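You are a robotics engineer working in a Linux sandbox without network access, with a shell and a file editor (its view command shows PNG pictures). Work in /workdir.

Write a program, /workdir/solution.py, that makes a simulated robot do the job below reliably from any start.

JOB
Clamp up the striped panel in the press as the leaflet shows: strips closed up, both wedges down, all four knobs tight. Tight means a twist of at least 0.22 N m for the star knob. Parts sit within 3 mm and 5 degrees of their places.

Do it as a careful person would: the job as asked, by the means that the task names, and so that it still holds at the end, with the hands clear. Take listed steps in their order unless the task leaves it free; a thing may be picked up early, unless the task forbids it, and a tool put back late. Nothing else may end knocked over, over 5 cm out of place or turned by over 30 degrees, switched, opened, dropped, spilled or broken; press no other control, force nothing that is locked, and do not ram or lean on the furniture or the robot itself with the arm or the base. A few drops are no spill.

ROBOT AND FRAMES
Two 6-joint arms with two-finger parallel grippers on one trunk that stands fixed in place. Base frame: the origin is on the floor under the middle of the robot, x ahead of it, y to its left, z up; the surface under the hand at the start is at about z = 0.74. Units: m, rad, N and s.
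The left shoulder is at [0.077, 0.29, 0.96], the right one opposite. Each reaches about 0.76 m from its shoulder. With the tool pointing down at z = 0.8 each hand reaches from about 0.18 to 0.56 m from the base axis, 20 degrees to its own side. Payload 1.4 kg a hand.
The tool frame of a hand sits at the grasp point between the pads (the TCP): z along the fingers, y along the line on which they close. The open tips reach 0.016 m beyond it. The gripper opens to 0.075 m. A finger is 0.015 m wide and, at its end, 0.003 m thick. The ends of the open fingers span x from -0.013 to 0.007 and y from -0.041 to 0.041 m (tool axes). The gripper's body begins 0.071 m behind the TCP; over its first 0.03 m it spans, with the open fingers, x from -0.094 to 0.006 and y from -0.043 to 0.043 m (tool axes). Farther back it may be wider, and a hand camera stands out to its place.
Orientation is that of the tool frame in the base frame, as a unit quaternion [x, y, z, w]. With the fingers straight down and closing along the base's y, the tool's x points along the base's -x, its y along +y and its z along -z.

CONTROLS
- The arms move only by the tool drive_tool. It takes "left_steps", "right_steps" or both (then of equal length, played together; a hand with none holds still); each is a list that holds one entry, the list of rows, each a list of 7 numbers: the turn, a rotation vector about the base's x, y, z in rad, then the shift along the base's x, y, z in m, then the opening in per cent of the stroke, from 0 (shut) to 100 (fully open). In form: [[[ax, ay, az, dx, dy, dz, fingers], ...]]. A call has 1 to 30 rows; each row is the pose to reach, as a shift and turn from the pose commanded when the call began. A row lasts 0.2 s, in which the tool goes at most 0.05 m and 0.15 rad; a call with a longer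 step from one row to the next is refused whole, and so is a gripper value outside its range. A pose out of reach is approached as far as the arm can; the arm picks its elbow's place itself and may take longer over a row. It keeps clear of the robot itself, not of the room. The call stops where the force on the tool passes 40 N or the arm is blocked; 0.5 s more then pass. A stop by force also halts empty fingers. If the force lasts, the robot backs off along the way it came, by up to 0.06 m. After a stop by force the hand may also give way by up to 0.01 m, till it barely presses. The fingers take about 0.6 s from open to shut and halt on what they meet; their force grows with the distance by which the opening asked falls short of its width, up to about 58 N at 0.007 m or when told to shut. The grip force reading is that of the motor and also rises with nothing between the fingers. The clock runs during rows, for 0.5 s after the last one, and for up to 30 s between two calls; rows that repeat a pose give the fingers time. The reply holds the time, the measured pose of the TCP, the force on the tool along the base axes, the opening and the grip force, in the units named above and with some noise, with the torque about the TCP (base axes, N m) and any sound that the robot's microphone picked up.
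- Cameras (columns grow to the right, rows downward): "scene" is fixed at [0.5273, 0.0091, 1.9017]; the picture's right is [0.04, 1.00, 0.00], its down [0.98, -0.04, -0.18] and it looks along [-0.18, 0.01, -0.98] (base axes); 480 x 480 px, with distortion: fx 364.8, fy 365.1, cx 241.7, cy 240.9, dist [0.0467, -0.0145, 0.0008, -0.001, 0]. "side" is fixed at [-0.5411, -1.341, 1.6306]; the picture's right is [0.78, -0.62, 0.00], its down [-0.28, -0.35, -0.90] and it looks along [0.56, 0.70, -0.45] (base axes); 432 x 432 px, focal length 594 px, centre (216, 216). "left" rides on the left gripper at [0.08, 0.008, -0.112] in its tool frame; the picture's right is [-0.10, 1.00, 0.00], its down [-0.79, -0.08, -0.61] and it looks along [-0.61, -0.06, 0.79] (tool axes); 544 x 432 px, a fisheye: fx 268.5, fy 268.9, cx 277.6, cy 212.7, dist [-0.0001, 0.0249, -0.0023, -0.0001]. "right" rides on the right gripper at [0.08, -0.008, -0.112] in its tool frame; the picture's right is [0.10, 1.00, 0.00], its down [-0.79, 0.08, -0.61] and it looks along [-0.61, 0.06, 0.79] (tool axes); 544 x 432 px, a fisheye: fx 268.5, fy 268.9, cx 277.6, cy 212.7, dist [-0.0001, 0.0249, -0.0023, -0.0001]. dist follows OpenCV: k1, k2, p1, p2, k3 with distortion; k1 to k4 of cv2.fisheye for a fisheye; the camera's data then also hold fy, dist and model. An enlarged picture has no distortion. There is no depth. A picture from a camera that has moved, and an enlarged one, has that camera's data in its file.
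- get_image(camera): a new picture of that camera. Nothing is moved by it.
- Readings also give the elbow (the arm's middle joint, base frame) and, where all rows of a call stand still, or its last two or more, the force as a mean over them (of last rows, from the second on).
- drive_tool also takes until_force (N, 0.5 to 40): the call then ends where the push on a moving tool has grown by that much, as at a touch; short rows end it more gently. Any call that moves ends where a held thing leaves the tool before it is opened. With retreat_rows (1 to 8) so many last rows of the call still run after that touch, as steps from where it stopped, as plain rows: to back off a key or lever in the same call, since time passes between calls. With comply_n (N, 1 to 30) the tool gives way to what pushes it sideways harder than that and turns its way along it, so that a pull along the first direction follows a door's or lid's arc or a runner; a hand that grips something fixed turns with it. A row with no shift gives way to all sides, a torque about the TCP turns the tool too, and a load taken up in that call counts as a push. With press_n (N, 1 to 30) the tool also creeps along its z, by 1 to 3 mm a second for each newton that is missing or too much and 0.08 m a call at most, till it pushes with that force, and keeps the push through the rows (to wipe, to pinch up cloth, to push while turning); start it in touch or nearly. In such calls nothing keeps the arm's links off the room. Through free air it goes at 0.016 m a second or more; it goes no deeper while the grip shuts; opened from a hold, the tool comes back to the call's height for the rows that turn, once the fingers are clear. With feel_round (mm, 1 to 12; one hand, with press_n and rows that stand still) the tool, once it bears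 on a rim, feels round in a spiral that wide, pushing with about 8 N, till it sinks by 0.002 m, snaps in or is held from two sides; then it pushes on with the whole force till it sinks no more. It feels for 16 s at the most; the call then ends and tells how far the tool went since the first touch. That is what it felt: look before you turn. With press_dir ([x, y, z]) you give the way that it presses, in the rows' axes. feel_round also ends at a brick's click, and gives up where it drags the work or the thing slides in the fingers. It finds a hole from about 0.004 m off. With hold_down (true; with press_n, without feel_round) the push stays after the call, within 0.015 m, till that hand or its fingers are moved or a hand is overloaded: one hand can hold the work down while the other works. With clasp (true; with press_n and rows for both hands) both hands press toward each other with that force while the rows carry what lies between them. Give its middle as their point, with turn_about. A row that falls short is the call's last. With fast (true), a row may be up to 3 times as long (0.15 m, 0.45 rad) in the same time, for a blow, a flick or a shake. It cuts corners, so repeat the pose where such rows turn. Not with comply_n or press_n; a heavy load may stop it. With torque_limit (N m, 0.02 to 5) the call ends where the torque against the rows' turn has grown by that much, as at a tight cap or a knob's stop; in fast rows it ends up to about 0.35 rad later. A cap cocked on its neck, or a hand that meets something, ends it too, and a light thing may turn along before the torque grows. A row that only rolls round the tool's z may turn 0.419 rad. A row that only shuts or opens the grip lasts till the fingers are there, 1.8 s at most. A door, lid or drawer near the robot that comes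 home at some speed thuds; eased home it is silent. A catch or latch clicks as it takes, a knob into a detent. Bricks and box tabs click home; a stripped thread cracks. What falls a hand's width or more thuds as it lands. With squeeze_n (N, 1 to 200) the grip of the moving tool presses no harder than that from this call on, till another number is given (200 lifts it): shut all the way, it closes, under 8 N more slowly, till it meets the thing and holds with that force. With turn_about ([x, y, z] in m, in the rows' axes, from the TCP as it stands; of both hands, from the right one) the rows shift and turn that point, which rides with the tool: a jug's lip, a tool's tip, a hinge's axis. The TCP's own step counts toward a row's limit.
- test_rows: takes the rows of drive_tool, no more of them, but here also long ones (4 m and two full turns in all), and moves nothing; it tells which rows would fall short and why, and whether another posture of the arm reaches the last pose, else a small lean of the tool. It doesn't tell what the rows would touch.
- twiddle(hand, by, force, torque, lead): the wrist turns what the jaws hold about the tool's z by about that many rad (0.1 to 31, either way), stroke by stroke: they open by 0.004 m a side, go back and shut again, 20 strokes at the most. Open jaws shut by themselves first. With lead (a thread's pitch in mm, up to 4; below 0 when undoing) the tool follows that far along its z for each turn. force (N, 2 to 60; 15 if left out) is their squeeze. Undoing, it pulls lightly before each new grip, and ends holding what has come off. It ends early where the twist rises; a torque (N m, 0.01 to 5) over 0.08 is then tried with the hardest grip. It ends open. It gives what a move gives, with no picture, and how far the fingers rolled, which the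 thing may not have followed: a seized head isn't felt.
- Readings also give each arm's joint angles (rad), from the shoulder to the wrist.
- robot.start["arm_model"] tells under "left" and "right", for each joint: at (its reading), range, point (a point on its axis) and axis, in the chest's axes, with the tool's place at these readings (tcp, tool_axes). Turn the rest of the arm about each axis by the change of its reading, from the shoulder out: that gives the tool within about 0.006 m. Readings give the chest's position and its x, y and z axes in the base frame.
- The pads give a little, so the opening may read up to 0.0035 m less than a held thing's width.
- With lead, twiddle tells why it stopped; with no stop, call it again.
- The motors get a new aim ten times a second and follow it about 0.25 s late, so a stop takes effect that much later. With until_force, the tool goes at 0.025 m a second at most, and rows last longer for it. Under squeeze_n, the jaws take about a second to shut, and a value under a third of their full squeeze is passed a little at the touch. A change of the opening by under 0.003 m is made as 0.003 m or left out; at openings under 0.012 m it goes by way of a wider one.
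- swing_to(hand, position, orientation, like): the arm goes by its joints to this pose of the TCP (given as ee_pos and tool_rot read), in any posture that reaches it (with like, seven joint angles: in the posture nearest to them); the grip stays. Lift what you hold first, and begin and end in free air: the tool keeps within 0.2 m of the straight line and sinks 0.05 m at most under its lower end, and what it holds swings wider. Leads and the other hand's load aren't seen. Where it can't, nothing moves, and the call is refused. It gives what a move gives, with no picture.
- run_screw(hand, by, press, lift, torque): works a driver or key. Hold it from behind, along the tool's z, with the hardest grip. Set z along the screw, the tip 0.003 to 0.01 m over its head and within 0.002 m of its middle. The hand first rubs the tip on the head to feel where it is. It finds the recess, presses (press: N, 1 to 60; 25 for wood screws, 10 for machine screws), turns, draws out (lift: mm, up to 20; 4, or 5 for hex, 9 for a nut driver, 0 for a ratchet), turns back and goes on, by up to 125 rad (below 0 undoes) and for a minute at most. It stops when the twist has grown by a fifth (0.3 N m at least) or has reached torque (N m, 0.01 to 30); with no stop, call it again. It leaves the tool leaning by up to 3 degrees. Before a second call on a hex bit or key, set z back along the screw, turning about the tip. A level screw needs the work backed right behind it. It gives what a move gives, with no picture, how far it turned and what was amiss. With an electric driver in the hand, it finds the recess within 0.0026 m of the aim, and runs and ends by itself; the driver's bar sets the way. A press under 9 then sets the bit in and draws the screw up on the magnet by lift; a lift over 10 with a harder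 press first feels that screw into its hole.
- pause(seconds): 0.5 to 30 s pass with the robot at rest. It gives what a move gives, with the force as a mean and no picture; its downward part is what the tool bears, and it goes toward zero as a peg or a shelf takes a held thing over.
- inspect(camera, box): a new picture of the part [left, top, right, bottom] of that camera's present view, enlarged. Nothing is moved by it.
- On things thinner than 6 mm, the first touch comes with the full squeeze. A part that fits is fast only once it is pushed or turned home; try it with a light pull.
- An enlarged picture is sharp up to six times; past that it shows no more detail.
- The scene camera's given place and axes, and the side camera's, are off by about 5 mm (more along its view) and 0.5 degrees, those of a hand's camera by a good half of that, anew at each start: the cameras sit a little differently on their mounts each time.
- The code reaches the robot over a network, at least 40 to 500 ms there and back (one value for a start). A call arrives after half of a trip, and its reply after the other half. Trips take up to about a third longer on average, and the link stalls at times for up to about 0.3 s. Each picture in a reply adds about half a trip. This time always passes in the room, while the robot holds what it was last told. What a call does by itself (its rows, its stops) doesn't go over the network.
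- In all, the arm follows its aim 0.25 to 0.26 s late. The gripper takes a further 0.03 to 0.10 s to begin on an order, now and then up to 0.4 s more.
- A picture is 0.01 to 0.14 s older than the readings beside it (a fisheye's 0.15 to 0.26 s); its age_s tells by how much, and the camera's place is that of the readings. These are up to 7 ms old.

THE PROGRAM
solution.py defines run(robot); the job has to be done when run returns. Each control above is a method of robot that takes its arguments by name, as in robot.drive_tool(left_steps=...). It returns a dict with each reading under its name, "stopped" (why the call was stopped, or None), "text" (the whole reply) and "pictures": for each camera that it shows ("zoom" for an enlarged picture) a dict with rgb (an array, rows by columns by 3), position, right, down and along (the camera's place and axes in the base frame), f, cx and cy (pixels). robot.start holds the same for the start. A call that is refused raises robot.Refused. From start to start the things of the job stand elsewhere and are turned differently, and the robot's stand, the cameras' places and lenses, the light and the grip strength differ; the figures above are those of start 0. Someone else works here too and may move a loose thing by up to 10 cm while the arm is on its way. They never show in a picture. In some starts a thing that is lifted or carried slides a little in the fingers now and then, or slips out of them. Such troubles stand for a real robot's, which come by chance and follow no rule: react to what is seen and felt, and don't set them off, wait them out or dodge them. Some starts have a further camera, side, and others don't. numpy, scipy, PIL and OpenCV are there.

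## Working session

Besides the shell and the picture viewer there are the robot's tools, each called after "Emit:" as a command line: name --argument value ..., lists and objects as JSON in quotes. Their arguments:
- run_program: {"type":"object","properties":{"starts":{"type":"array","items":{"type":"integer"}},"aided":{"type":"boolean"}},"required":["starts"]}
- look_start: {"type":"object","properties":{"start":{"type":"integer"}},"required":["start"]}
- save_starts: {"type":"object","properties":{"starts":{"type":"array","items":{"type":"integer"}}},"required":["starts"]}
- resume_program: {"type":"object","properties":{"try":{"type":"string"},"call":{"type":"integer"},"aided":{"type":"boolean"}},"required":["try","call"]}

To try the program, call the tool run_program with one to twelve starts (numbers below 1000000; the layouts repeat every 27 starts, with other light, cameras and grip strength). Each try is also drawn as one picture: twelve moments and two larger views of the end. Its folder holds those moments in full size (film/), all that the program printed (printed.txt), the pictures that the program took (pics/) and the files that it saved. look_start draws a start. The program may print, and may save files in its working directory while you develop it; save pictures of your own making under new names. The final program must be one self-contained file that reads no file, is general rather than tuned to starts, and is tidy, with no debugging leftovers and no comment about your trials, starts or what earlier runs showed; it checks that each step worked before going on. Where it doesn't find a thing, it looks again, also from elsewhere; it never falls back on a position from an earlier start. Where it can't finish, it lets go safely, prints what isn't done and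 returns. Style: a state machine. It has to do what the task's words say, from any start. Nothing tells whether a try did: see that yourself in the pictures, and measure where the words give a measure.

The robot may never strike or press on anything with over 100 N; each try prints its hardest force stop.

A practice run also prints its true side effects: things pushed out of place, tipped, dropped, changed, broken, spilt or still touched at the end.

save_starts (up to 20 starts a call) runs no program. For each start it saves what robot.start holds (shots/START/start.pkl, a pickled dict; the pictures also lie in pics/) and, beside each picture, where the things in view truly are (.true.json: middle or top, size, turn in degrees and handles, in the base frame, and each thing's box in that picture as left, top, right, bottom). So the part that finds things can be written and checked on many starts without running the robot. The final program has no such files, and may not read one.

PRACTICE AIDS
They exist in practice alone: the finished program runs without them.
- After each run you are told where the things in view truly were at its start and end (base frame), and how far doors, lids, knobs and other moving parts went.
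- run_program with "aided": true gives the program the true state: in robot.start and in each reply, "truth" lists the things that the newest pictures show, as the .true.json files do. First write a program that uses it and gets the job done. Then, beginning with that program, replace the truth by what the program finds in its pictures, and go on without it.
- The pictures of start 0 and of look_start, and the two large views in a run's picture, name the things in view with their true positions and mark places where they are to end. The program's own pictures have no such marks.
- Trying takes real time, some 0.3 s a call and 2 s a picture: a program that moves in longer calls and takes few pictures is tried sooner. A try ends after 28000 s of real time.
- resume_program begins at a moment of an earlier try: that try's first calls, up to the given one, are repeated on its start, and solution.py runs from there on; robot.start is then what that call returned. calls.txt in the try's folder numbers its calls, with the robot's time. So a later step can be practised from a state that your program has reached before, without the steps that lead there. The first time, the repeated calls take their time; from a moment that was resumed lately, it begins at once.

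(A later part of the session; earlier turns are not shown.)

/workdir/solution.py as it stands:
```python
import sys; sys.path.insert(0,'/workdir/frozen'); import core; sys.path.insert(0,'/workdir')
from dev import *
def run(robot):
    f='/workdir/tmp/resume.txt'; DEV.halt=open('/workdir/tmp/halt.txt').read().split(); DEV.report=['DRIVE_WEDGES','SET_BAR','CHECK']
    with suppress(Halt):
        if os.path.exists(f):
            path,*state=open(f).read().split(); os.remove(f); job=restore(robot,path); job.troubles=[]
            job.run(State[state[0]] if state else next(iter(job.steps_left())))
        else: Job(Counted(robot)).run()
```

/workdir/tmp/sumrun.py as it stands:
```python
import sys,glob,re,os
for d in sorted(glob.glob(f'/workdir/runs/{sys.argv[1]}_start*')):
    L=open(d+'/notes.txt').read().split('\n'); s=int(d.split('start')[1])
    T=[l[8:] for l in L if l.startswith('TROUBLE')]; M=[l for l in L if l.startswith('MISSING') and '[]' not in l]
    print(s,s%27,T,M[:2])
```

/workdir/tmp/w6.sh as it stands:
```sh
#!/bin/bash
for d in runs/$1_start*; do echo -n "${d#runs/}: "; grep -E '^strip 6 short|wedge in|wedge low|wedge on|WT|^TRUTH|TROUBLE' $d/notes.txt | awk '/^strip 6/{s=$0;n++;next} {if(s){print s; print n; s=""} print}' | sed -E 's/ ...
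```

```bash
cd /workdir; cp -r src tmp/src_v14; for d in runs/089_start*; do echo == $d; (grep -E '^strip 5 short' $d/notes.txt | tail -1; grep -E '^strip 6' $d/notes.txt) | sed -E 's/([0-9]\.[0-9])[0-9]+/\1/g; s/  +/ /g; s/\[ /[/g; s/ \]/]/g; s/strip //; s/slack //' | cut -c1-120 | awk 'NR<=3{print} NR>3{l=$0; s=s" "$4" "$5} END{print "  ...", s; print l}'; done; tmp/w6.sh 089 | cut -c1-700; python tmp/sumrun.py 089
```

```text
== runs/089_start459
5 short 4.7 [4.4 4.6] [4.9 4.4 4.6 4.1 4.3]
6 before [17.8 17.4] [4.4 3.9 4.2 4.0 4.2 4.9]
6 short 5.2 [6.3 6.5] [4.8 3.8 4.2 3.9 4.4 5.3]
  ...  [4.0 4.4] [4.3 4.4] [4.3 4.0] [4.1 4.0] [4.2 3.6] [3.8 3.6] [3.7 2.9] [3.6 2.9]
6 short 3.3 [3.6 2.9] [3.5 2.9 3.1 2.7 3.2 2.7]
== runs/089_start462
5 short 5.1 [5.3 5.2] [4.8 4.7 4.9 5.0 5.2]
6 before [19.0 17.9] [5.2 5.1 5.3 5.2 5.4 5.5]
6 short 4.8 [5.7 5.2] [4.8 4.4 4.8 4.9 5.1 5.3]
  ...  [5.2 5.2] [4.9 5.2] [5.1 5.1] [4.6 4.9] [4.3 4.6] [4.5 4.3] [4.2 4.2] [3.8 3.9] [3.7 3.4] [3.8 3.5]
6 short 3.5 [3.8 3.5] [3.0 3.0 3.2 3.3 3.6 3.6]
== runs/089_start468
5 short 4.3 [4.7 4.7] [4.2 4.1 4.2 4.4 4.5]
6 before [18.6 18.1] [4.6 4.4 4.5 4.6 4.7 5.0]
6 short 5.8 [6.2 6.5] [4.7 4.2 4.3 4.5 4.5 5.5]
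  ...  [4.7 5.0] [4.5 4.5] [4.5 4.4] [4.1 4.2] [4.0 3.9] [3.9 3.6] [3.6 3.4] [3.7 3.5]
6 short 3.5 [3.7 3.5] [3.2 3.0 3.2 3.3 3.4 3.4]
== runs/089_start472
5 short 5.7 [5.4 5.7] [5.9 5.7 5.7 5.5 5.5]
6 before [17.1 17.3] [5.5 5.3 5.4 5.3 5.4 5.7]
6 short 4.7 [5.1 5.1] [4.8 4.6 4.8 4.8 5.0 5.0]
  ...  [4.9 5.0] [5.0 4.9] [4.8 4.5] [4.8 4.5] [4.1 3.7] [3.3 3.5] [3.4 3.5]
6 short 3.4 [3.4 3.5] [3.4 3.2 3.4 3.3 3.6 3.5]
== runs/089_start475
5 short 5.4 [5.5 5.7] [5.8 5.3 5.4 5.3 5.3]
6 before [18.6 17.6] [5.4 4.9 4.9 4.8 4.8 4.9]
6 short 4.6 [6.0 5.2] [4.9 4.4 4.5 4.5 4.6 5.2]
  ...  [4.7 3.8] [4.8 3.6] [4.7 3.6] [4.6 3.6] [4.4 3.6] [3.9 3.4] [3.4 3.4] [3.2 3.2]
6 short 3.3 [3.2 3.2] [3.5 3.3 3.4 3.2 3.3 3.2]
== runs/089_start476
5 short 5.4 [5.7 5.6] [5.1 5.0 5.3 5.4 5.5]
6 before [17.4 17.0] [4.6 4.5 4.6 4.6 4.7 4.8]
6 short 5.6 [5.7 5.3] [4.7 4.4 4.6 4.6 4.6 5.1]
  ...  [5.1 3.9] [4.7 3.7] [4.4 3.4] [3.6 3.5] [3.7 3.5]
6 short 3.5 [3.7 3.5] [3.6 3.4 3.6 3.6 3.7 3.6]
== runs/089_start478
5 short 4.5 [4.0 5.0] [4.7 4.6 4.6 4.5 4.6]
6 before [19.0 15.1] [4.1 3.9 4.0 3.9 4.0 4.1]
6 short 3.6 [4.7 4.8] [3.8 3.7 3.8 3.7 3.8 4.3]
  ...  [3.7 3.5] [3.9 3.4]
6 short 3.6 [3.9 3.4] [3.4 3.4 3.6 3.6 3.7 3.7]
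== runs/089_start479
5 short 5.3 [6.0 5.4] [5.0 4.4 4.9 4.8 5.1]
6 before [16.0 18.1] [4.9 4.7 4.8 4.6 5.1 5.6]
6 short 5.5 [6.5 6.6] [4.9 4.1 4.9 4.5 5.2 5.8]
  ...  [5.2 4.6] [5.2 4.8] [5.3 4.7] [5.1 4.6] [4.0 4.2] [3.4 3.6] [3.0 3.8]
6 short 3.5 [3.0 3.8] [3.6 3.0 3.5 3.1 3.6 3.2]
089_start459: s6 [3.6 2.9]|9|in [-101.5 -101.6 38.5] [2.3 3.6]|on 3.7|low [-0.9 -1.2 2.3] [2.3 3.6] seat 10.5 turn [-3.4 18.7 -1.3]|10.9=11.5|in [-100.5 98.9 39.8] [3.0 2.6]|low [0.0 -1.3 2.9] [3.0 2.6] seat 12.5 turn [-1.1 3.3 0.2]|8.9=9.5|7.7=8.5|T we[-99,99,54] we[-100,-101,57]|10.7=11.5|9.8=11.5|10.7=11.5|7.3=7.5|4.8=5.5|6.7=7.5|6.4=5.5|3.4=4.5|3.8=4.5|-2.1=-1.5|4.1=3.5|0.3=1.5|T we[-98,-101,44] we[-98,99,47]|

089_start462: TROUBLE the narrow ash is not where it was expected|s6 [3.8 3.5]|11|in [-101.4 -99.6 40.8] [3.2 3.7]|low [-0.3 0.6 0.4] [3.2 3.7] seat 16.0 turn [1.5 23.5 -0.3]|14.4=15.5|in [-101.1 101.2 41.1] [3.8 3.4]|low [0.1 1.0 -0.7] [3.8 3.4] seat 17.5 turn [4.2 10.1 -3.8]|14.1=15.5|T we[-100,101,61] we[-100,-99,61]|14.1=15.5|11.4=11.5|10.0=10.5|8.2=8.5|5.6=6.5|4.7=5.5|12.6=13.5|11.6=12.5|11.8=12.5|11.7=12.5|9.5=10.5|8.0=8.5|6.0=4.5|2.8=3.5|3.1=3.5|2.9=3.5|3.9=2.5|0.1=0.5|2.1=2.5|1.2=1.5|T we[-98,101,47] we[-98,-99,46]|

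089_start468: TROUBLE the left arm stopped: stopped in row 20 (left hand): the held thing left the tool; the commanded pose is now the measured one|s6 [3.7 3.5]|9|in [-101.8 -101.9 39.] [2.6 4.3]|low [-1.3 -1.7 2.4] [2.6 4.3] seat 12.2 turn [-9.3 9.4 -0.9]|13.8=14.5|12.6=13.5|TROUBLE the fingers do not get down beside the wedge|in [-101.2 100.1 41.3] [3.3 3.2]|low [-0.0 -0.0 0.4] [3.3 3.2] seat 16.6 turn [6.0 7.8 -1.2]|13.6=14.5|T we[-100,100,60] we[-100,-101,59]|12.6=13.5|10.9=11.5|8.5=9.5|7.3=7.5|5.5=5.5|3.9=4.5|12.4=13.5|11.6=12.5|12.9=12.5|8.8=9.5|8.0=8.5|7.0=7.5|7.0=5.5|2.6=3.5|2.0=2.5|1.3=1.5|2.3=2.5|2.2=2.5|2.1=2.5|1.2=1.5|T we[-98,99,47] we[-98,-101,47]|

089_start472: s6 [3.4 3.5]|8|in [-100.9 -100.4 39.3] [2.8 3.5]|low [-0.2 -0.2 1.5] [2.8 3.5] seat 13.5 turn [-3.5 15.4 -0.0]|12.3=13.5|in [-100.7 100.5 41.0] [3.2 3.3]|low [0.4 0.3 -0.] [3.2 3.3] seat 16.7 turn [-1.4 1.5 -0.8]|12.5=13.5|T we[-100,100,59] we[-100,-100,58]|12.1=12.5|9.8=10.5|8.9=9.5|7.8=8.5|6.8=5.5|2.6=3.5|12.3=11.5|10.0=10.5|9.3=10.5|8.9=9.5|6.9=5.5|4.1=4.5|1.4=1.5|4.0=4.5|1.8=2.5|1.7=2.5|3.5=2.5|-0.5=0.5|T we[-98,100,46] we[-98,-100,47]|

089_start475: s6 [3.2 3.2]|9|in [-101.2 -99.7 40.0] [2.9 3.1]|low [-0.4 0.4 1.1] [2.9 3.1] seat 14.6 turn [3.2 12.2 1.2]|12.9=13.5|in [-101.4 102.3 38.8] [3.8 2.9]|low [-0.5 2.1 0.0] [3.8 2.9] seat 14.5 turn [9.8 4.7 0.0]|11.0=11.5|7.1=7.5|T we[-99,100,53] we[-100,-99,59]|12.3=13.5|11.1=11.5|10.1=10.5|7.9=8.5|8.5=7.5|4.7=5.5|4.9=6.5|4.6=5.5|2.4=2.5|1.7=2.5|1.6=2.5|4.3=5.5|3.3=4.5|3.5=4.5|3.4=4.5|3.5=4.5|2.7=3.5|-1.5=-0.5|T we[-98,100,45] we[-98,-99,47]|

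089_start476: s6 [3.7 3.5]|6|in [-101.5 -100.0 41.4] [3.2 3.7]|low [-0.3 0.1 0.4] [3.2 3.7] seat 16.6 turn [3.3 14.4 1.7]|15.5=16.5|in [-101.1 101.5 39.6] [3.9 3.4]|low [0.1 1.3 -2.2] [3.9 3.4] seat 17.5 turn [6.8 12.0 -1.4]|14.2=15.5|T we[-100,101,61] we[-101,-100,62]|15.3=16.5|15.2=14.5|11.9=12.5|11.2=11.5|8.3=8.5|7.8=7.5|7.9=6.5|3.5=3.5|12.4=13.5|13.1=12.5|11.7=10.5|10.6=9.5|8.8=7.5|5.7=6.5|4.4=5.5|2.1=2.5|1.1=1.5|4.1=4.5|5.3=3.5|3.4=3.5|1.1=1.5|T we[-98,100,47] we[-98,-100,47]|

089_start478: s6 [3.9 3.4]|3|in [-101.3 -99.1 40.6] [3.3 3.6]|low [-0.1 1.0 -0.3] [3.3 3.6] seat 16.7 turn [3.0 14.7 0.1]|14.5=15.5|in [-100.9 100.3 41.6] [3.7 3.3]|low [0.2 0.1 0.6] [3.7 3.3] seat 16.7 turn [-6.2 19.7 -1.9]|14.2=15.5|T we[-100,-99,61] we[-100,100,61]|14.1=15.5|14.1=13.5|12.7=11.5|8.0=8.5|7.7=8.5|7.4=5.5|3.4=3.5|12.5=13.5|12.0=12.5|12.1=12.5|9.4=10.5|9.9=8.5|8.5=7.5|4.7=5.5|1.9=2.5|3.2=1.5|-0.3=0.5|4.4=5.5|3.6=4.5|1.9=2.5|0.5=1.5|T we[-98,-99,45] we[-98,99,47]|

089_start479: s6 [3.0 3.8]|8|in [-101.1 -100.8 40.8] [2.4 3.8]|on 5.1|low [-0.1 -0.7 1.5] [2.4 3.8] seat 11.3 turn [-4.2 19.2 -0.4]|4.7=5.5|2.3=3.5|in [-98.2 102.8 51.1] [1.4 4.0]|in [-101.9 100.5 41.1] [1.1 3.4]|low [-0.5 0.3 -1.0] [1.1 3.4] seat 17.8 turn [-1.2 3.8 3.8]|11.7=13.5|6.6=7.5|5.1=6.5|T we[-98,-99,47] we[-99,101,52]|4.9=6.5|0.6=1.5|4.9=6.5|5.6=4.5|5.4=4.5|1.0=1.5|T we[-98,-99,46] we[-98,101,47]|

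459 0 [] []
462 3 ['the narrow ash is not where it was expected'] []
468 9 ['the left arm stopped: stopped in row 20 (left hand): the held thing left the tool; the commanded pose is now the measured one', 'the fingers do not get down beside the wedge'] ["MISSING ['narrow walnut'] ", "MISSING ['narrow walnut'] "]
472 13 [] []
475 16 [] []
476 17 [] []
478 19 [] []
479 20 [] []
```

```bash
cd /workdir; cat final.sh; ./final.sh; cp solution.py tmp/final_v14.py; wc solution.py; grep -n -E '#D|note\(|DEV|truth' solution.py | head
```

```text
#!/bin/bash
cd /workdir; python mkfinal.py && cp final.py solution.py
used once: ['__call__', '__matmul__']
attrs never read set() | leftovers [] | lines 2411 | longest 155
  2411  15673 127827 solution.py
```

Emit:
run_program --starts '[480,481,482,483,484,485,486,487,488,489,490,491]'

```text
start 480: the program ran to its end; ended at 2655 s after 1363 calls; force stops 0; side effects: none; picture: runs/090_start480/film.png
truly, at the start (base frame, m): wide ash strip middle [0.409, 0.36, 0.749], turned 4.0 degrees; narrow walnut strip middle [0.394, 0.502, 0.749], turned -179.0 degrees; narrow ash strip middle [0.394, -0.166, 0.749], turned 1.0 degrees; wide walnut strip middle [0.44, -0.483, 0.749], turned -9.0 degrees; narrow ash strip middle [0.384, 0.297, 0.749], turned -2.0 degrees; narrow walnut strip middle [0.36, 0.23, 0.749], turned -6.0 degrees; wide ash strip middle [0.44, 0.444, 0.749], turned -178.0 degrees; press wedge middle [0.661, -0.312, 0.763], turned -98.0 degrees; oak clamping bar middle [0.39, -0.283, 0.75], turned -90.0 degrees; press wedge middle [0.609, -0.104, 0.763], turned 67.0 degrees; oak clamping bar middle [0.429, -0.329, 0.75], turned 90.0 degrees; star knob middle [0.251, -0.374,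 0.751], turned -174.0 degrees; star knob middle [0.236, 0.037, 0.751], turned 164.0 degrees; star knob middle [0.531, -0.226, 0.751], turned 149.0 degrees; star knob middle [0.249, -0.499, 0.751], turned -109.0 degrees; model divider middle [0.295, -0.573, 0.8], turned -90.0 degrees
truly, at the end (base frame, m): wide ash strip middle [0.504, 0.03, 0.781], turned -90.0 degrees; narrow walnut strip middle [0.376, 0.03, 0.781], turned 90.0 degrees; narrow ash strip middle [0.453, 0.03, 0.781], turned 90.0 degrees; wide walnut strip middle [0.426, 0.031, 0.781], turned 90.0 degrees; narrow ash strip middle [0.399, 0.03, 0.781], turned -90.0 degrees; narrow walnut strip middle [0.476, 0.031, 0.781], turned -90.0 degrees; wide ash strip middle [0.348, 0.03, 0.781], turned 90.0 degrees; press wedge middle [0.317, -0.068, 0.786], turned -90.0 degrees; oak clamping bar middle [0.415, 0.086, 0.8], turned -90.0 degrees; press wedge middle [0.317, 0.131, 0.786], turned -90.0 degrees; oak clamping bar middle [0.416, -0.024, 0.8], turned 90.0 degrees; star knob middle [0.294, -0.025, 0.821], turned -96.0 degrees; star knob middle [0.294, 0.085, 0.821], turned -94.0 degrees; star knob middle [0.536, -0.025, 0.821], turned 83.0 degrees; star knob middle [0.536, 0.085, 0.821], turned -18.0 degrees; model divider middle [0.295, -0.573, 0.8], turned -90.0 degrees
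recovering: the left arm stopped: stopped in row 8 (left hand): the held thing left the tool; the commanded pose is now the measured one
recovering: the narrow ash is not where it was expected
recovering: a strip does not close up
recovering: a press has been moved
done: strips closed up, wedges down, knobs tight at 0.56, 0.40, 0.71, 0.61 N m

start 481: the program ran to its end; ended at 2420 s after 1355 calls; force stops 0; side effects: none; picture: runs/090_start481/film.png
truly, at the start (base frame, m): wide ash strip middle [0.396, 0.347, 0.749], turned 0.0 degrees; narrow walnut strip middle [0.444, 0.43, 0.749], turned -173.0 degrees; narrow ash strip middle [0.43, -0.162, 0.749], turned 7.0 degrees; wide walnut strip middle [0.436, -0.229, 0.749], turned -2.0 degrees; narrow ash strip middle [0.454, 0.292, 0.749], turned 1.0 degrees; narrow walnut strip middle [0.458, 0.222, 0.749], turned -5.0 degrees; wide ash strip middle [0.418, 0.482, 0.749], turned -174.0 degrees; press wedge middle [0.631, -0.181, 0.763], turned -93.0 degrees; oak clamping bar middle [0.415, -0.288, 0.75], turned -92.0 degrees; press wedge middle [0.645, -0.098, 0.763], turned 169.0 degrees; oak clamping bar middle [0.456, -0.37, 0.75], turned -97.0 degrees; star knob middle [0.276, -0.451, 0.751], turned 158.0 degrees; star knob middle [0.536, -0.44, 0.751], turned 94.0 degrees; star knob middle [0.668, -0.32, 0.751], turned -139.0 degrees; star knob middle [0.409, -0.508, 0.751], turned 91.0 degrees; model divider middle [0.345, -0.573, 0.8], turned -90.0 degrees
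truly, at the end (base frame, m): wide ash strip middle [0.555, 0.03, 0.781], turned -90.0 degrees; narrow walnut strip middle [0.427, 0.03, 0.781], turned 90.0 degrees; narrow ash strip middle [0.45, 0.03, 0.781], turned 90.0 degrees; wide walnut strip middle [0.477, 0.03, 0.781], turned 90.0 degrees; narrow ash strip middle [0.504, 0.03, 0.781], turned -90.0 degrees; narrow walnut strip middle [0.527, 0.03, 0.781], turned -90.0 degrees; wide ash strip middle [0.399, 0.03, 0.781], turned 90.0 degrees; press wedge middle [0.367, -0.07, 0.786], turned -90.0 degrees; oak clamping bar middle [0.465, -0.024, 0.8], turned -90.0 degrees; press wedge middle [0.367, 0.131, 0.784], turned -90.0 degrees; oak clamping bar middle [0.466, 0.086, 0.8], turned -90.0 degrees; star knob middle [0.344, -0.025, 0.821], turned -122.0 degrees; star knob middle [0.586, -0.025, 0.821], turned -6.0 degrees; star knob middle [0.586, 0.085, 0.821], turned 173.0 degrees; star knob middle [0.344, 0.085, 0.821], turned 168.0 degrees; model divider middle [0.345, -0.573, 0.8], turned -90.0 degrees
recovering: the left arm stopped: stopped in row 3 (left hand): the held thing left the tool; the commanded pose is now the measured one
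recovering: the left arm stopped: stopped in row 5 (left hand): the held thing left the tool; the commanded pose is now the measured one
recovering: the left arm stopped: stopped in row 3 (left hand): the held thing left the tool; the commanded pose is now the measured one
recovering: the left arm stopped: stopped in row 5 (left hand): the held thing left the tool; the commanded pose is now the measured one
done: strips closed up, wedges down, knobs tight at 0.58, 0.47, 0.88, 0.48 N m

start 482: the program ran to its end; ended at 2149 s after 1275 calls; force stops 0; side effects: none; picture: runs/090_start482/film.png
truly, at the start (base frame, m): wide ash strip middle [0.352, 0.34, 0.749], turned 1.0 degrees; narrow walnut strip middle [0.476, 0.423, 0.749], turned -159.0 degrees; narrow ash strip middle [0.391, -0.153, 0.749], turned 2.0 degrees; wide walnut strip middle [0.363, -0.22, 0.749], turned -1.0 degrees; narrow ash strip middle [0.383, 0.278, 0.749], turned 3.0 degrees; narrow walnut strip middle [0.358, 0.215, 0.749], turned -173.0 degrees; wide ash strip middle [0.342, 0.476, 0.749], turned -179.0 degrees; press wedge middle [0.662, -0.272, 0.763], turned 173.0 degrees; oak clamping bar middle [0.343, -0.269, 0.75], turned -89.0 degrees; press wedge middle [0.404, -0.454, 0.763], turned 38.0 degrees; oak clamping bar middle [0.382, -0.345, 0.75], turned -82.0 degrees; star knob middle [0.47, -0.492, 0.751], turned 62.0 degrees; star knob middle [0.253, -0.475, 0.751], turned 160.0 degrees; star knob middle [0.616, -0.206, 0.751], turned -75.0 degrees; star knob middle [0.576, -0.272, 0.751], turned 107.0 degrees; model divider middle [0.295, -0.573, 0.8], turned -90.0 degrees
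truly, at the end (base frame, m): wide ash strip middle [0.504, 0.031, 0.781], turned -90.0 degrees; narrow walnut strip middle [0.376, 0.03, 0.781], turned 90.0 degrees; narrow ash strip middle [0.453, 0.03, 0.781], turned 90.0 degrees; wide walnut strip middle [0.426, 0.029, 0.781], turned 90.0 degrees; narrow ash strip middle [0.399, 0.029, 0.781], turned -90.0 degrees; narrow walnut strip middle [0.476, 0.03, 0.781], turned 90.0 degrees; wide ash strip middle [0.348, 0.03, 0.781], turned 90.0 degrees; press wedge middle [0.317, 0.132, 0.788], turned -90.0 degrees; oak clamping bar middle [0.415, -0.025, 0.8], turned -90.0 degrees; press wedge middle [0.317, -0.069, 0.787], turned -90.0 degrees; oak clamping bar middle [0.416, 0.086, 0.8], turned -90.0 degrees; star knob middle [0.294, 0.085, 0.821], turned 129.0 degrees; star knob middle [0.294, -0.025, 0.821], turned -150.0 degrees; star knob middle [0.536, -0.025, 0.821], turned -127.0 degrees; star knob middle [0.536, 0.085, 0.821], turned 99.0 degrees; model divider middle [0.295, -0.573, 0.8], turned -90.0 degrees
done: strips closed up, wedges down, knobs tight at 0.79, 0.96, 1.12, 0.67 N m

start 483: the program ran to its end; ended at 2690 s after 1307 calls; force stops 0; side effects: none; picture: runs/090_start483/film.png
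truly, at the start (base frame, m): wide ash strip middle [0.475, 0.296, 0.749], turned 0.0 degrees; narrow walnut strip middle [0.633, 0.43, 0.749], turned -125.0 degrees; narrow ash strip middle [0.489, -0.21, 0.749], turned 0.0 degrees; wide walnut strip middle [0.475, -0.271, 0.749], turned -1.0 degrees; narrow ash strip middle [0.482, 0.235, 0.749], turned 0.0 degrees; narrow walnut strip middle [0.324, -0.068, 0.749], turned 84.0 degrees; wide ash strip middle [0.475, 0.419, 0.749], turned -180.0 degrees; press wedge middle [0.549, -0.443, 0.763], turned 34.0 degrees; oak clamping bar middle [0.485, -0.336, 0.75], turned -90.0 degrees; press wedge middle [0.664, -0.431, 0.763], turned -96.0 degrees; oak clamping bar middle [0.485, -0.394, 0.75], turned -90.0 degrees; star knob middle [0.478, -0.552, 0.751], turned 81.0 degrees; star knob middle [0.367, -0.524, 0.751], turned -117.0 degrees; star knob middle [0.318, -0.253, 0.751], turned -17.0 degrees; star knob middle [0.681, -0.272, 0.751], turned -89.0 degrees; model divider middle [0.395, -0.623, 0.8], turned -90.0 degrees
truly, at the end (base frame, m): wide ash strip middle [0.605, -0.02, 0.781], turned -90.0 degrees; narrow walnut strip middle [0.477, -0.02, 0.781], turned 90.0 degrees; narrow ash strip middle [0.554, -0.02, 0.781], turned 90.0 degrees; wide walnut strip middle [0.527, -0.02, 0.781], turned 90.0 degrees; narrow ash strip middle [0.5, -0.02, 0.781], turned -90.0 degrees; narrow walnut strip middle [0.577, -0.02, 0.781], turned 90.0 degrees; wide ash strip middle [0.449, -0.02, 0.781], turned 90.0 degrees; press wedge middle [0.417, 0.08, 0.785], turned -90.0 degrees; oak clamping bar middle [0.515, 0.036, 0.8], turned -90.0 degrees; press wedge middle [0.417, -0.118, 0.785], turned -90.0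 degrees; oak clamping bar middle [0.515, -0.075, 0.8], turned -90.0 degrees; star knob middle [0.394, 0.035, 0.821], turned -30.0 degrees; star knob middle [0.394, -0.075, 0.821], turned -164.0 degrees; star knob middle [0.636, 0.035, 0.821], turned -49.0 degrees; star knob middle [0.636, -0.075, 0.821], turned -134.0 degrees; model divider middle [0.395, -0.623, 0.8], turned -90.0 degrees
recovering: a knob has been moved
done: strips closed up, wedges down, knobs tight at 0.69, 0.91, 0.86, 0.60 N m

start 484: the program ran to its end; ended at 2530 s after 1388 calls; force stops 0; side effects: none; picture: runs/090_start484/film.png
truly, at the start (base frame, m): wide ash strip middle [0.481, 0.286, 0.749], turned -1.0 degrees; narrow walnut strip middle [0.629, 0.335, 0.749], turned 1.0 degrees; narrow ash strip middle [0.503, -0.202, 0.749], turned -3.0 degrees; wide walnut strip middle [0.531, -0.27, 0.749], turned 4.0 degrees; narrow ash strip middle [0.473, 0.228, 0.749], turned 3.0 degrees; narrow walnut strip middle [0.473, 0.163, 0.749], turned 2.0 degrees; wide ash strip middle [0.418, 0.43, 0.749], turned 176.0 degrees; press wedge middle [0.589, -0.459, 0.763], turned -13.0 degrees; oak clamping bar middle [0.463, -0.333, 0.75], turned -89.0 degrees; press wedge middle [0.754, -0.339, 0.763], turned -149.0 degrees; oak clamping bar middle [0.619, -0.54, 0.75], turned 100.0 degrees; star knob middle [0.323, -0.268, 0.751], turned 57.0 degrees; star knob middle [0.348, -0.436, 0.751], turned 35.0 degrees; star knob middle [0.457, -0.453, 0.751], turned 140.0 degrees; star knob middle [0.661, -0.441, 0.751], turned 99.0 degrees; model divider middle [0.395, -0.623, 0.8], turned -90.0 degrees
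truly, at the end (base frame, m): wide ash strip middle [0.605, -0.02, 0.781], turned -90.0 degrees; narrow walnut strip middle [0.477, -0.02, 0.781], turned -90.0 degrees; narrow ash strip middle [0.554, -0.02, 0.781], turned 90.0 degrees; wide walnut strip middle [0.527, -0.02, 0.781], turned 90.0 degrees; narrow ash strip middle [0.5, -0.021, 0.781], turned -90.0 degrees; narrow walnut strip middle [0.577, -0.021, 0.781], turned -90.0 degrees; wide ash strip middle [0.449, -0.021, 0.781], turned 90.0 degrees; press wedge middle [0.417, -0.12, 0.785], turned -90.0 degrees; oak clamping bar middle [0.516, -0.075, 0.8], turned -90.0 degrees; press wedge middle [0.417, 0.08, 0.786], turned -90.0 degrees; oak clamping bar middle [0.515, 0.036, 0.8], turned 90.0 degrees; star knob middle [0.636, 0.035, 0.821], turned -6.0 degrees; star knob middle [0.394, -0.075, 0.821], turned 88.0 degrees; star knob middle [0.394, 0.035, 0.821], turned 115.0 degrees; star knob middle [0.636, -0.075, 0.821], turned 4.0 degrees; model divider middle [0.395, -0.623, 0.8], turned -90.0 degrees
recovering: a narrow ash has been moved
recovering: the right arm stopped: stopped in row 13 (right hand): the held thing left the tool; the commanded pose is now the measured one
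done: strips closed up, wedges down, knobs tight at 0.48, 0.56, 0.57, 0.58 N m

start 485: the program ran to its end; ended at 2645 s after 1415 calls; force stops 0; side effects: none; picture: runs/090_start485/film.png
truly, at the start (base frame, m): wide ash strip middle [0.503, 0.347, 0.749], turned -1.0 degrees; narrow walnut strip middle [0.421, 0.406, 0.749], turned -176.0 degrees; narrow ash strip middle [0.47, -0.154, 0.749], turned 0.0 degrees; wide walnut strip middle [0.47, -0.226, 0.749], turned -3.0 degrees; narrow ash strip middle [0.497, 0.24, 0.749], turned 7.0 degrees; narrow walnut strip middle [0.329, 0.227, 0.749], turned -91.0 degrees; wide ash strip middle [0.498, 0.493, 0.749], turned 180.0 degrees; press wedge middle [0.66, -0.317, 0.763], turned 121.0 degrees; oak clamping bar middle [0.478, -0.291, 0.75], turned -94.0 degrees; press wedge middle [0.695, -0.075, 0.763], turned 95.0 degrees; oak clamping bar middle [0.485, -0.344, 0.75], turned -90.0 degrees; star knob middle [0.576, -0.403, 0.751], turned 105.0 degrees; star knob middle [0.64, -0.458, 0.751], turned -60.0 degrees; star knob middle [0.654, -0.253, 0.751], turned -25.0 degrees; star knob middle [0.358, -0.419, 0.751], turned 116.0 degrees; model divider middle [0.395, -0.573, 0.8], turned -90.0 degrees
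truly, at the end (base frame, m): wide ash strip middle [0.604, 0.03, 0.781], turned -90.0 degrees; narrow walnut strip middle [0.476, 0.03, 0.781], turned 90.0 degrees; narrow ash strip middle [0.499, 0.03, 0.781], turned 90.0 degrees; wide walnut strip middle [0.526, 0.03, 0.781], turned 90.0 degrees; narrow ash strip middle [0.553, 0.03, 0.781], turned -90.0 degrees; narrow walnut strip middle [0.576, 0.03, 0.781], turned -90.0 degrees; wide ash strip middle [0.448, 0.03, 0.781], turned 90.0 degrees; press wedge middle [0.417, -0.07, 0.786], turned -90.0 degrees; oak clamping bar middle [0.515, 0.086, 0.8], turned -90.0 degrees; press wedge middle [0.417, 0.128, 0.786], turned -90.0 degrees; oak clamping bar middle [0.515, -0.024, 0.8], turned -90.0 degrees; star knob middle [0.394, -0.025, 0.821], turned 145.0 degrees; star knob middle [0.394, 0.085, 0.821], turned -117.0 degrees; star knob middle [0.636, -0.025, 0.821], turned -93.0 degrees; star knob middle [0.636, 0.085, 0.821], turned 94.0 degrees; model divider middle [0.395, -0.573, 0.8], turned -90.0 degrees
done: strips closed up, wedges down, knobs tight at 0.59, 0.41, 0.72, 0.73 N m

start 486: the program ran to its end; ended at 2373 s after 1322 calls; force stops 0; side effects: none; picture: runs/090_start486/film.png
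truly, at the start (base frame, m): wide ash strip middle [0.506, 0.343, 0.749], turned 11.0 degrees; narrow walnut strip middle [0.342, 0.349, 0.749], turned -162.0 degrees; narrow ash strip middle [0.47, -0.206, 0.749], turned -1.0 degrees; wide walnut strip middle [0.393, -0.263, 0.749], turned 3.0 degrees; narrow ash strip middle [0.452, 0.236, 0.749], turned -10.0 degrees; narrow walnut strip middle [0.419, 0.16, 0.749], turned 3.0 degrees; wide ash strip middle [0.425, 0.44, 0.749], turned 179.0 degrees; press wedge middle [0.621, -0.441, 0.763], turned -93.0 degrees; oak clamping bar middle [0.467, -0.337, 0.75], turned -96.0 degrees; press wedge middle [0.311, -0.138, 0.763], turned 19.0 degrees; oak clamping bar middle [0.435, -0.394, 0.75], turned -90.0 degrees; star knob middle [0.442, -0.487, 0.751], turned -8.0 degrees; star knob middle [0.629, -0.222, 0.751], turned -93.0 degrees; star knob middle [0.327, -0.513, 0.751], turned -93.0 degrees; star knob middle [0.286, -0.456, 0.751], turned 7.0 degrees; model divider middle [0.345, -0.623, 0.8], turned -90.0 degrees
truly, at the end (base frame, m): wide ash strip middle [0.555, -0.02, 0.781], turned -90.0 degrees; narrow walnut strip middle [0.427, -0.02, 0.781], turned 90.0 degrees; narrow ash strip middle [0.504, -0.02, 0.781], turned 90.0 degrees; wide walnut strip middle [0.477, -0.021, 0.781], turned 90.0 degrees; narrow ash strip middle [0.45, -0.021, 0.781], turned -90.0 degrees; narrow walnut strip middle [0.527, -0.02, 0.781], turned -90.0 degrees; wide ash strip middle [0.399, -0.02, 0.781], turned 90.0 degrees; press wedge middle [0.367, -0.12, 0.784], turned -90.0 degrees; oak clamping bar middle [0.465, 0.035, 0.8], turned -90.0 degrees; press wedge middle [0.367, 0.078, 0.786], turned -90.0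 degrees; oak clamping bar middle [0.466, -0.075, 0.8], turned -90.0 degrees; star knob middle [0.586, 0.035, 0.821], turned -99.0 degrees; star knob middle [0.586, -0.075, 0.821], turned 179.0 degrees; star knob middle [0.344, -0.075, 0.821], turned -60.0 degrees; star knob middle [0.344, 0.035, 0.821], turned 33.0 degrees; model divider middle [0.345, -0.623, 0.8], turned -90.0 degrees
done: strips closed up, wedges down, knobs tight at 0.57, 0.60, 0.73, 0.60 N m

start 487: the program ran to its end; ended at 2207 s after 1237 calls; force stops 0; side effects: none; picture: runs/090_start487/film.png
truly, at the start (base frame, m): wide ash strip middle [0.425, 0.296, 0.749], turned 0.0 degrees; narrow walnut strip middle [0.519, 0.476, 0.749], turned -21.0 degrees; narrow ash strip middle [0.439, -0.21, 0.749], turned 0.0 degrees; wide walnut strip middle [0.425, -0.271, 0.749], turned -1.0 degrees; narrow ash strip middle [0.432, 0.235, 0.749], turned 0.0 degrees; narrow walnut strip middle [0.536, 0.139, 0.749], turned -1.0 degrees; wide ash strip middle [0.425, 0.419, 0.749], turned -180.0 degrees; press wedge middle [0.462, -0.444, 0.763], turned 127.0 degrees; oak clamping bar middle [0.435, -0.336, 0.75], turned -90.0 degrees; press wedge middle [0.604, -0.327, 0.763], turned -109.0 degrees; oak clamping bar middle [0.435, -0.394, 0.75], turned -90.0 degrees; star knob middle [0.283, -0.495, 0.751], turned 73.0 degrees; star knob middle [0.458, -0.523, 0.751], turned -1.0 degrees; star knob middle [0.567, -0.481, 0.751], turned 94.0 degrees; star knob middle [0.375, -0.463, 0.751], turned -10.0 degrees
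truly, at the end (base frame, m): wide ash strip middle [0.554, -0.019, 0.781], turned -90.0 degrees; narrow walnut strip middle [0.526, -0.02, 0.781], turned -90.0 degrees; narrow ash strip middle [0.503, -0.02, 0.781], turned 90.0 degrees; wide walnut strip middle [0.476, -0.02, 0.781], turned 90.0 degrees; narrow ash strip middle [0.449, -0.02, 0.781], turned -90.0 degrees; narrow walnut strip middle [0.426, -0.02, 0.781], turned -90.0 degrees; wide ash strip middle [0.398, -0.02, 0.781], turned 90.0 degrees; press wedge middle [0.367, 0.081, 0.786], turned -90.0 degrees; oak clamping bar middle [0.465, 0.035, 0.8], turned -90.0 degrees; press wedge middle [0.367, -0.12, 0.786], turned -90.0 degrees; oak clamping bar middle [0.465, -0.075, 0.8], turned -90.0 degrees; star knob middle [0.586, -0.075, 0.821], turned -3.0 degrees; star knob middle [0.344, 0.035, 0.821], turned 12.0 degrees; star knob middle [0.586, 0.035, 0.821], turned 66.0 degrees; star knob middle [0.344, -0.075, 0.821], turned 63.0 degrees; model divider middle [0.345, -0.623, 0.8], turned -90.0 degrees
done: strips closed up, wedges down, knobs tight at 0.43, 0.63, 0.73, 0.58 N m

start 488: the program ran to its end; ended at 2451 s after 1200 calls; force stops 0; side effects: none; picture: runs/090_start488/film.png
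truly, at the start (base frame, m): wide ash strip middle [0.427, 0.334, 0.749], turned -7.0 degrees; narrow walnut strip middle [0.217, 0.394, 0.749], turned 92.0 degrees; narrow ash strip middle [0.351, -0.216, 0.749], turned 5.0 degrees; wide walnut strip middle [0.46, -0.285, 0.749], turned 1.0 degrees; narrow ash strip middle [0.378, 0.246, 0.749], turned -4.0 degrees; narrow walnut strip middle [0.475, 0.172, 0.749], turned -6.0 degrees; wide ash strip middle [0.468, 0.44, 0.749], turned 178.0 degrees; press wedge middle [0.556, -0.213, 0.763], turned 5.0 degrees; oak clamping bar middle [0.357, -0.341, 0.75], turned -93.0 degrees; press wedge middle [0.613, -0.387, 0.763], turned -123.0 degrees; oak clamping bar middle [0.385, -0.394, 0.75], turned -90.0 degrees; star knob middle [0.402, -0.547, 0.751], turned -29.0 degrees; star knob middle [0.367, -0.466, 0.751], turned 111.0 degrees; star knob middle [0.265, -0.526, 0.751], turned -79.0 degrees; star knob middle [0.607, -0.455, 0.751], turned 117.0 degrees; model divider middle [0.295, -0.623, 0.8], turned -90.0 degrees
truly, at the end (base frame, m): wide ash strip middle [0.504, -0.02, 0.781], turned -90.0 degrees; narrow walnut strip middle [0.377, -0.02, 0.781], turned -90.0 degrees; narrow ash strip middle [0.4, -0.021, 0.781], turned 90.0 degrees; wide walnut strip middle [0.427, -0.02, 0.781], turned 90.0 degrees; narrow ash strip middle [0.454, -0.02, 0.781], turned -90.0 degrees; narrow walnut strip middle [0.476, -0.02, 0.781], turned -90.0 degrees; wide ash strip middle [0.349, -0.02, 0.781], turned 90.0 degrees; press wedge middle [0.317, -0.119, 0.786], turned -90.0 degrees; oak clamping bar middle [0.415, 0.035, 0.8], turned -90.0 degrees; press wedge middle [0.317, 0.081, 0.786], turned -90.0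 degrees; oak clamping bar middle [0.416, -0.075, 0.8], turned -90.0 degrees; star knob middle [0.294, 0.035, 0.821], turned -63.0 degrees; star knob middle [0.294, -0.075, 0.821], turned 156.0 degrees; star knob middle [0.536, -0.075, 0.821], turned -39.0 degrees; star knob middle [0.536, 0.035, 0.821], turned 69.0 degrees; model divider middle [0.295, -0.623, 0.8], turned -90.0 degrees
recovering: a wide ash has been moved
done: strips closed up, wedges down, knobs tight at 0.71, 0.56, 0.81, 0.64 N m

start 489: the program ran to its end; ended at 2394 s after 1396 calls; force stops 0; side effects: none; picture: runs/090_start489/film.png
truly, at the start (base frame, m): wide ash strip middle [0.475, 0.296, 0.749], turned 0.0 degrees; narrow walnut strip middle [0.465, 0.482, 0.749], turned 175.0 degrees; narrow ash strip middle [0.489, -0.21, 0.749], turned 0.0 degrees; wide walnut strip middle [0.475, -0.271, 0.749], turned -1.0 degrees; narrow ash strip middle [0.482, 0.235, 0.749], turned 0.0 degrees; narrow walnut strip middle [0.45, 0.16, 0.749], turned -1.0 degrees; wide ash strip middle [0.475, 0.419, 0.749], turned -180.0 degrees; press wedge middle [0.706, -0.332, 0.763], turned 164.0 degrees; oak clamping bar middle [0.485, -0.336, 0.75], turned -90.0 degrees; press wedge middle [0.635, -0.465, 0.763], turned -31.0 degrees; oak clamping bar middle [0.485, -0.394, 0.75], turned -90.0 degrees; star knob middle [0.314, -0.353, 0.751], turned 82.0 degrees; star knob middle [0.422, -0.491, 0.751], turned -149.0 degrees; star knob middle [0.334, -0.455, 0.751], turned -92.0 degrees; star knob middle [0.692, -0.403, 0.751], turned -127.0 degrees; model divider middle [0.395, -0.623, 0.8], turned -90.0 degrees
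truly, at the end (base frame, m): wide ash strip middle [0.605, -0.02, 0.781], turned -90.0 degrees; narrow walnut strip middle [0.477, -0.02, 0.781], turned 90.0 degrees; narrow ash strip middle [0.554, -0.02, 0.781], turned 90.0 degrees; wide walnut strip middle [0.527, -0.02, 0.781], turned 90.0 degrees; narrow ash strip middle [0.5, -0.02, 0.781], turned -90.0 degrees; narrow walnut strip middle [0.577, -0.02, 0.781], turned -90.0 degrees; wide ash strip middle [0.449, -0.019, 0.781], turned 90.0 degrees; press wedge middle [0.417, 0.082, 0.784], turned -90.0 degrees; oak clamping bar middle [0.516, -0.075, 0.8], turned -90.0 degrees; press wedge middle [0.417, -0.118, 0.785], turned -90.0 degrees; oak clamping bar middle [0.516, 0.035, 0.8], turned -90.0 degrees; star knob middle [0.394, -0.075, 0.821], turned 70.0 degrees; star knob middle [0.636, -0.075, 0.821], turned -170.0 degrees; star knob middle [0.636, 0.035, 0.821], turned -52.0 degrees; star knob middle [0.394, 0.035, 0.821], turned 164.0 degrees; model divider middle [0.395, -0.623, 0.8], turned -90.0 degrees
recovering: the right arm stopped: stopped in row 3 (right hand): the held thing left the tool; the commanded pose is now the measured one
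recovering: the fingers missed the wedge
done: strips closed up, wedges down, knobs tight at 0.63, 0.47, 0.92, 0.64 N m

start 490: the program ran to its end; ended at 2198 s after 1252 calls; force stops 0; side effects: none; picture: runs/090_start490/film.png
truly, at the start (base frame, m): wide ash strip middle [0.372, 0.379, 0.749], turned -17.0 degrees; narrow walnut strip middle [0.649, 0.431, 0.749], turned 172.0 degrees; narrow ash strip middle [0.439, -0.158, 0.749], turned 7.0 degrees; wide walnut strip middle [0.445, -0.229, 0.749], turned 3.0 degrees; narrow ash strip middle [0.402, 0.234, 0.749], turned 1.0 degrees; narrow walnut strip middle [0.287, 0.04, 0.749], turned 86.0 degrees; wide ash strip middle [0.53, 0.479, 0.749], turned -175.0 degrees; press wedge middle [0.694, -0.266, 0.763], turned -178.0 degrees; oak clamping bar middle [0.393, -0.299, 0.75], turned -91.0 degrees; press wedge middle [0.363, -0.462, 0.763], turned -2.0 degrees; oak clamping bar middle [0.442, -0.349, 0.75], turned -90.0 degrees; star knob middle [0.326, -0.407, 0.751], turned -108.0 degrees; star knob middle [0.683, -0.33, 0.751], turned 79.0 degrees; star knob middle [0.524, -0.428, 0.751], turned -29.0 degrees; star knob middle [0.273, -0.187, 0.751], turned -5.0 degrees; model divider middle [0.345, -0.573, 0.8], turned -90.0 degrees
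truly, at the end (base frame, m): wide ash strip middle [0.555, 0.03, 0.781], turned -90.0 degrees; narrow walnut strip middle [0.427, 0.031, 0.781], turned 90.0 degrees; narrow ash strip middle [0.45, 0.029, 0.781], turned 90.0 degrees; wide walnut strip middle [0.477, 0.03, 0.781], turned 90.0 degrees; narrow ash strip middle [0.504, 0.03, 0.781], turned -90.0 degrees; narrow walnut strip middle [0.527, 0.03, 0.781], turned 90.0 degrees; wide ash strip middle [0.399, 0.031, 0.781], turned 90.0 degrees; press wedge middle [0.367, 0.129, 0.786], turned -90.0 degrees; oak clamping bar middle [0.466, -0.024, 0.8], turned -90.0 degrees; press wedge middle [0.367, -0.069, 0.785], turned -90.0 degrees; oak clamping bar middle [0.465, 0.086, 0.8], turned -90.0 degrees; star knob middle [0.344, -0.025, 0.821], turned -73.0 degrees; star knob middle [0.344, 0.085, 0.821], turned 72.0 degrees; star knob middle [0.586, -0.025, 0.821], turned -124.0 degrees; star knob middle [0.586, 0.085, 0.821], turned -48.0 degrees; model divider middle [0.345, -0.573, 0.8], turned -90.0 degrees
done: strips closed up, wedges down, knobs tight at 0.89, 0.60, 0.68, 0.61 N m

start 491: the program ran to its end; ended at 2272 s after 1214 calls; force stops 0; side effects: none; picture: runs/090_start491/film.png
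truly, at the start (base frame, m): wide ash strip middle [0.42, 0.236, 0.749], turned -1.0 degrees; narrow walnut strip middle [0.445, 0.296, 0.749], turned -176.0 degrees; narrow ash strip middle [0.432, -0.259, 0.749], turned 5.0 degrees; wide walnut strip middle [0.42, -0.328, 0.749], turned -2.0 degrees; narrow ash strip middle [0.432, 0.185, 0.749], turned 0.0 degrees; narrow walnut strip middle [0.386, 0.131, 0.749], turned 5.0 degrees; wide ash strip middle [0.399, 0.391, 0.749], turned 177.0 degrees; press wedge middle [0.599, -0.292, 0.763], turned -133.0 degrees; oak clamping bar middle [0.491, -0.383, 0.75], turned -90.0 degrees; press wedge middle [0.782, -0.308, 0.763], turned 73.0 degrees; oak clamping bar middle [0.422, -0.49, 0.75], turned -79.0 degrees; star knob middle [0.252, -0.235, 0.751], turned -101.0 degrees; star knob middle [0.284, -0.411, 0.751], turned -119.0 degrees; star knob middle [0.368, -0.579, 0.751], turned 47.0 degrees; star knob middle [0.536, -0.577, 0.751], turned -14.0 degrees; model divider middle [0.345, -0.673, 0.8], turned -90.0 degrees
truly, at the end (base frame, m): wide ash strip middle [0.555, -0.07, 0.781], turned -90.0 degrees; narrow walnut strip middle [0.427, -0.07, 0.781], turned 90.0 degrees; narrow ash strip middle [0.504, -0.07, 0.781], turned 90.0 degrees; wide walnut strip middle [0.477, -0.071, 0.781], turned 90.0 degrees; narrow ash strip middle [0.45, -0.071, 0.781], turned -90.0 degrees; narrow walnut strip middle [0.527, -0.071, 0.781], turned 90.0 degrees; wide ash strip middle [0.399, -0.071, 0.781], turned 90.0 degrees; press wedge middle [0.367, -0.17, 0.784], turned -90.0 degrees; oak clamping bar middle [0.465, -0.126, 0.8], turned -90.0 degrees; press wedge middle [0.367, 0.03, 0.786], turned -90.0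 degrees; oak clamping bar middle [0.466, -0.015, 0.8], turned -90.0 degrees; star knob middle [0.344, -0.015, 0.821], turned -166.0 degrees; star knob middle [0.344, -0.125, 0.821], turned -39.0 degrees; star knob middle [0.586, -0.015, 0.821], turned 111.0 degrees; star knob middle [0.586, -0.125, 0.821], turned -40.0 degrees; model divider middle [0.345, -0.673, 0.8], turned -90.0 degrees
recovering: no clear way for the right arm
recovering: a knob has been moved
done: strips closed up, wedges down, knobs tight at 0.56, 0.67, 0.59, 0.91 N m
```

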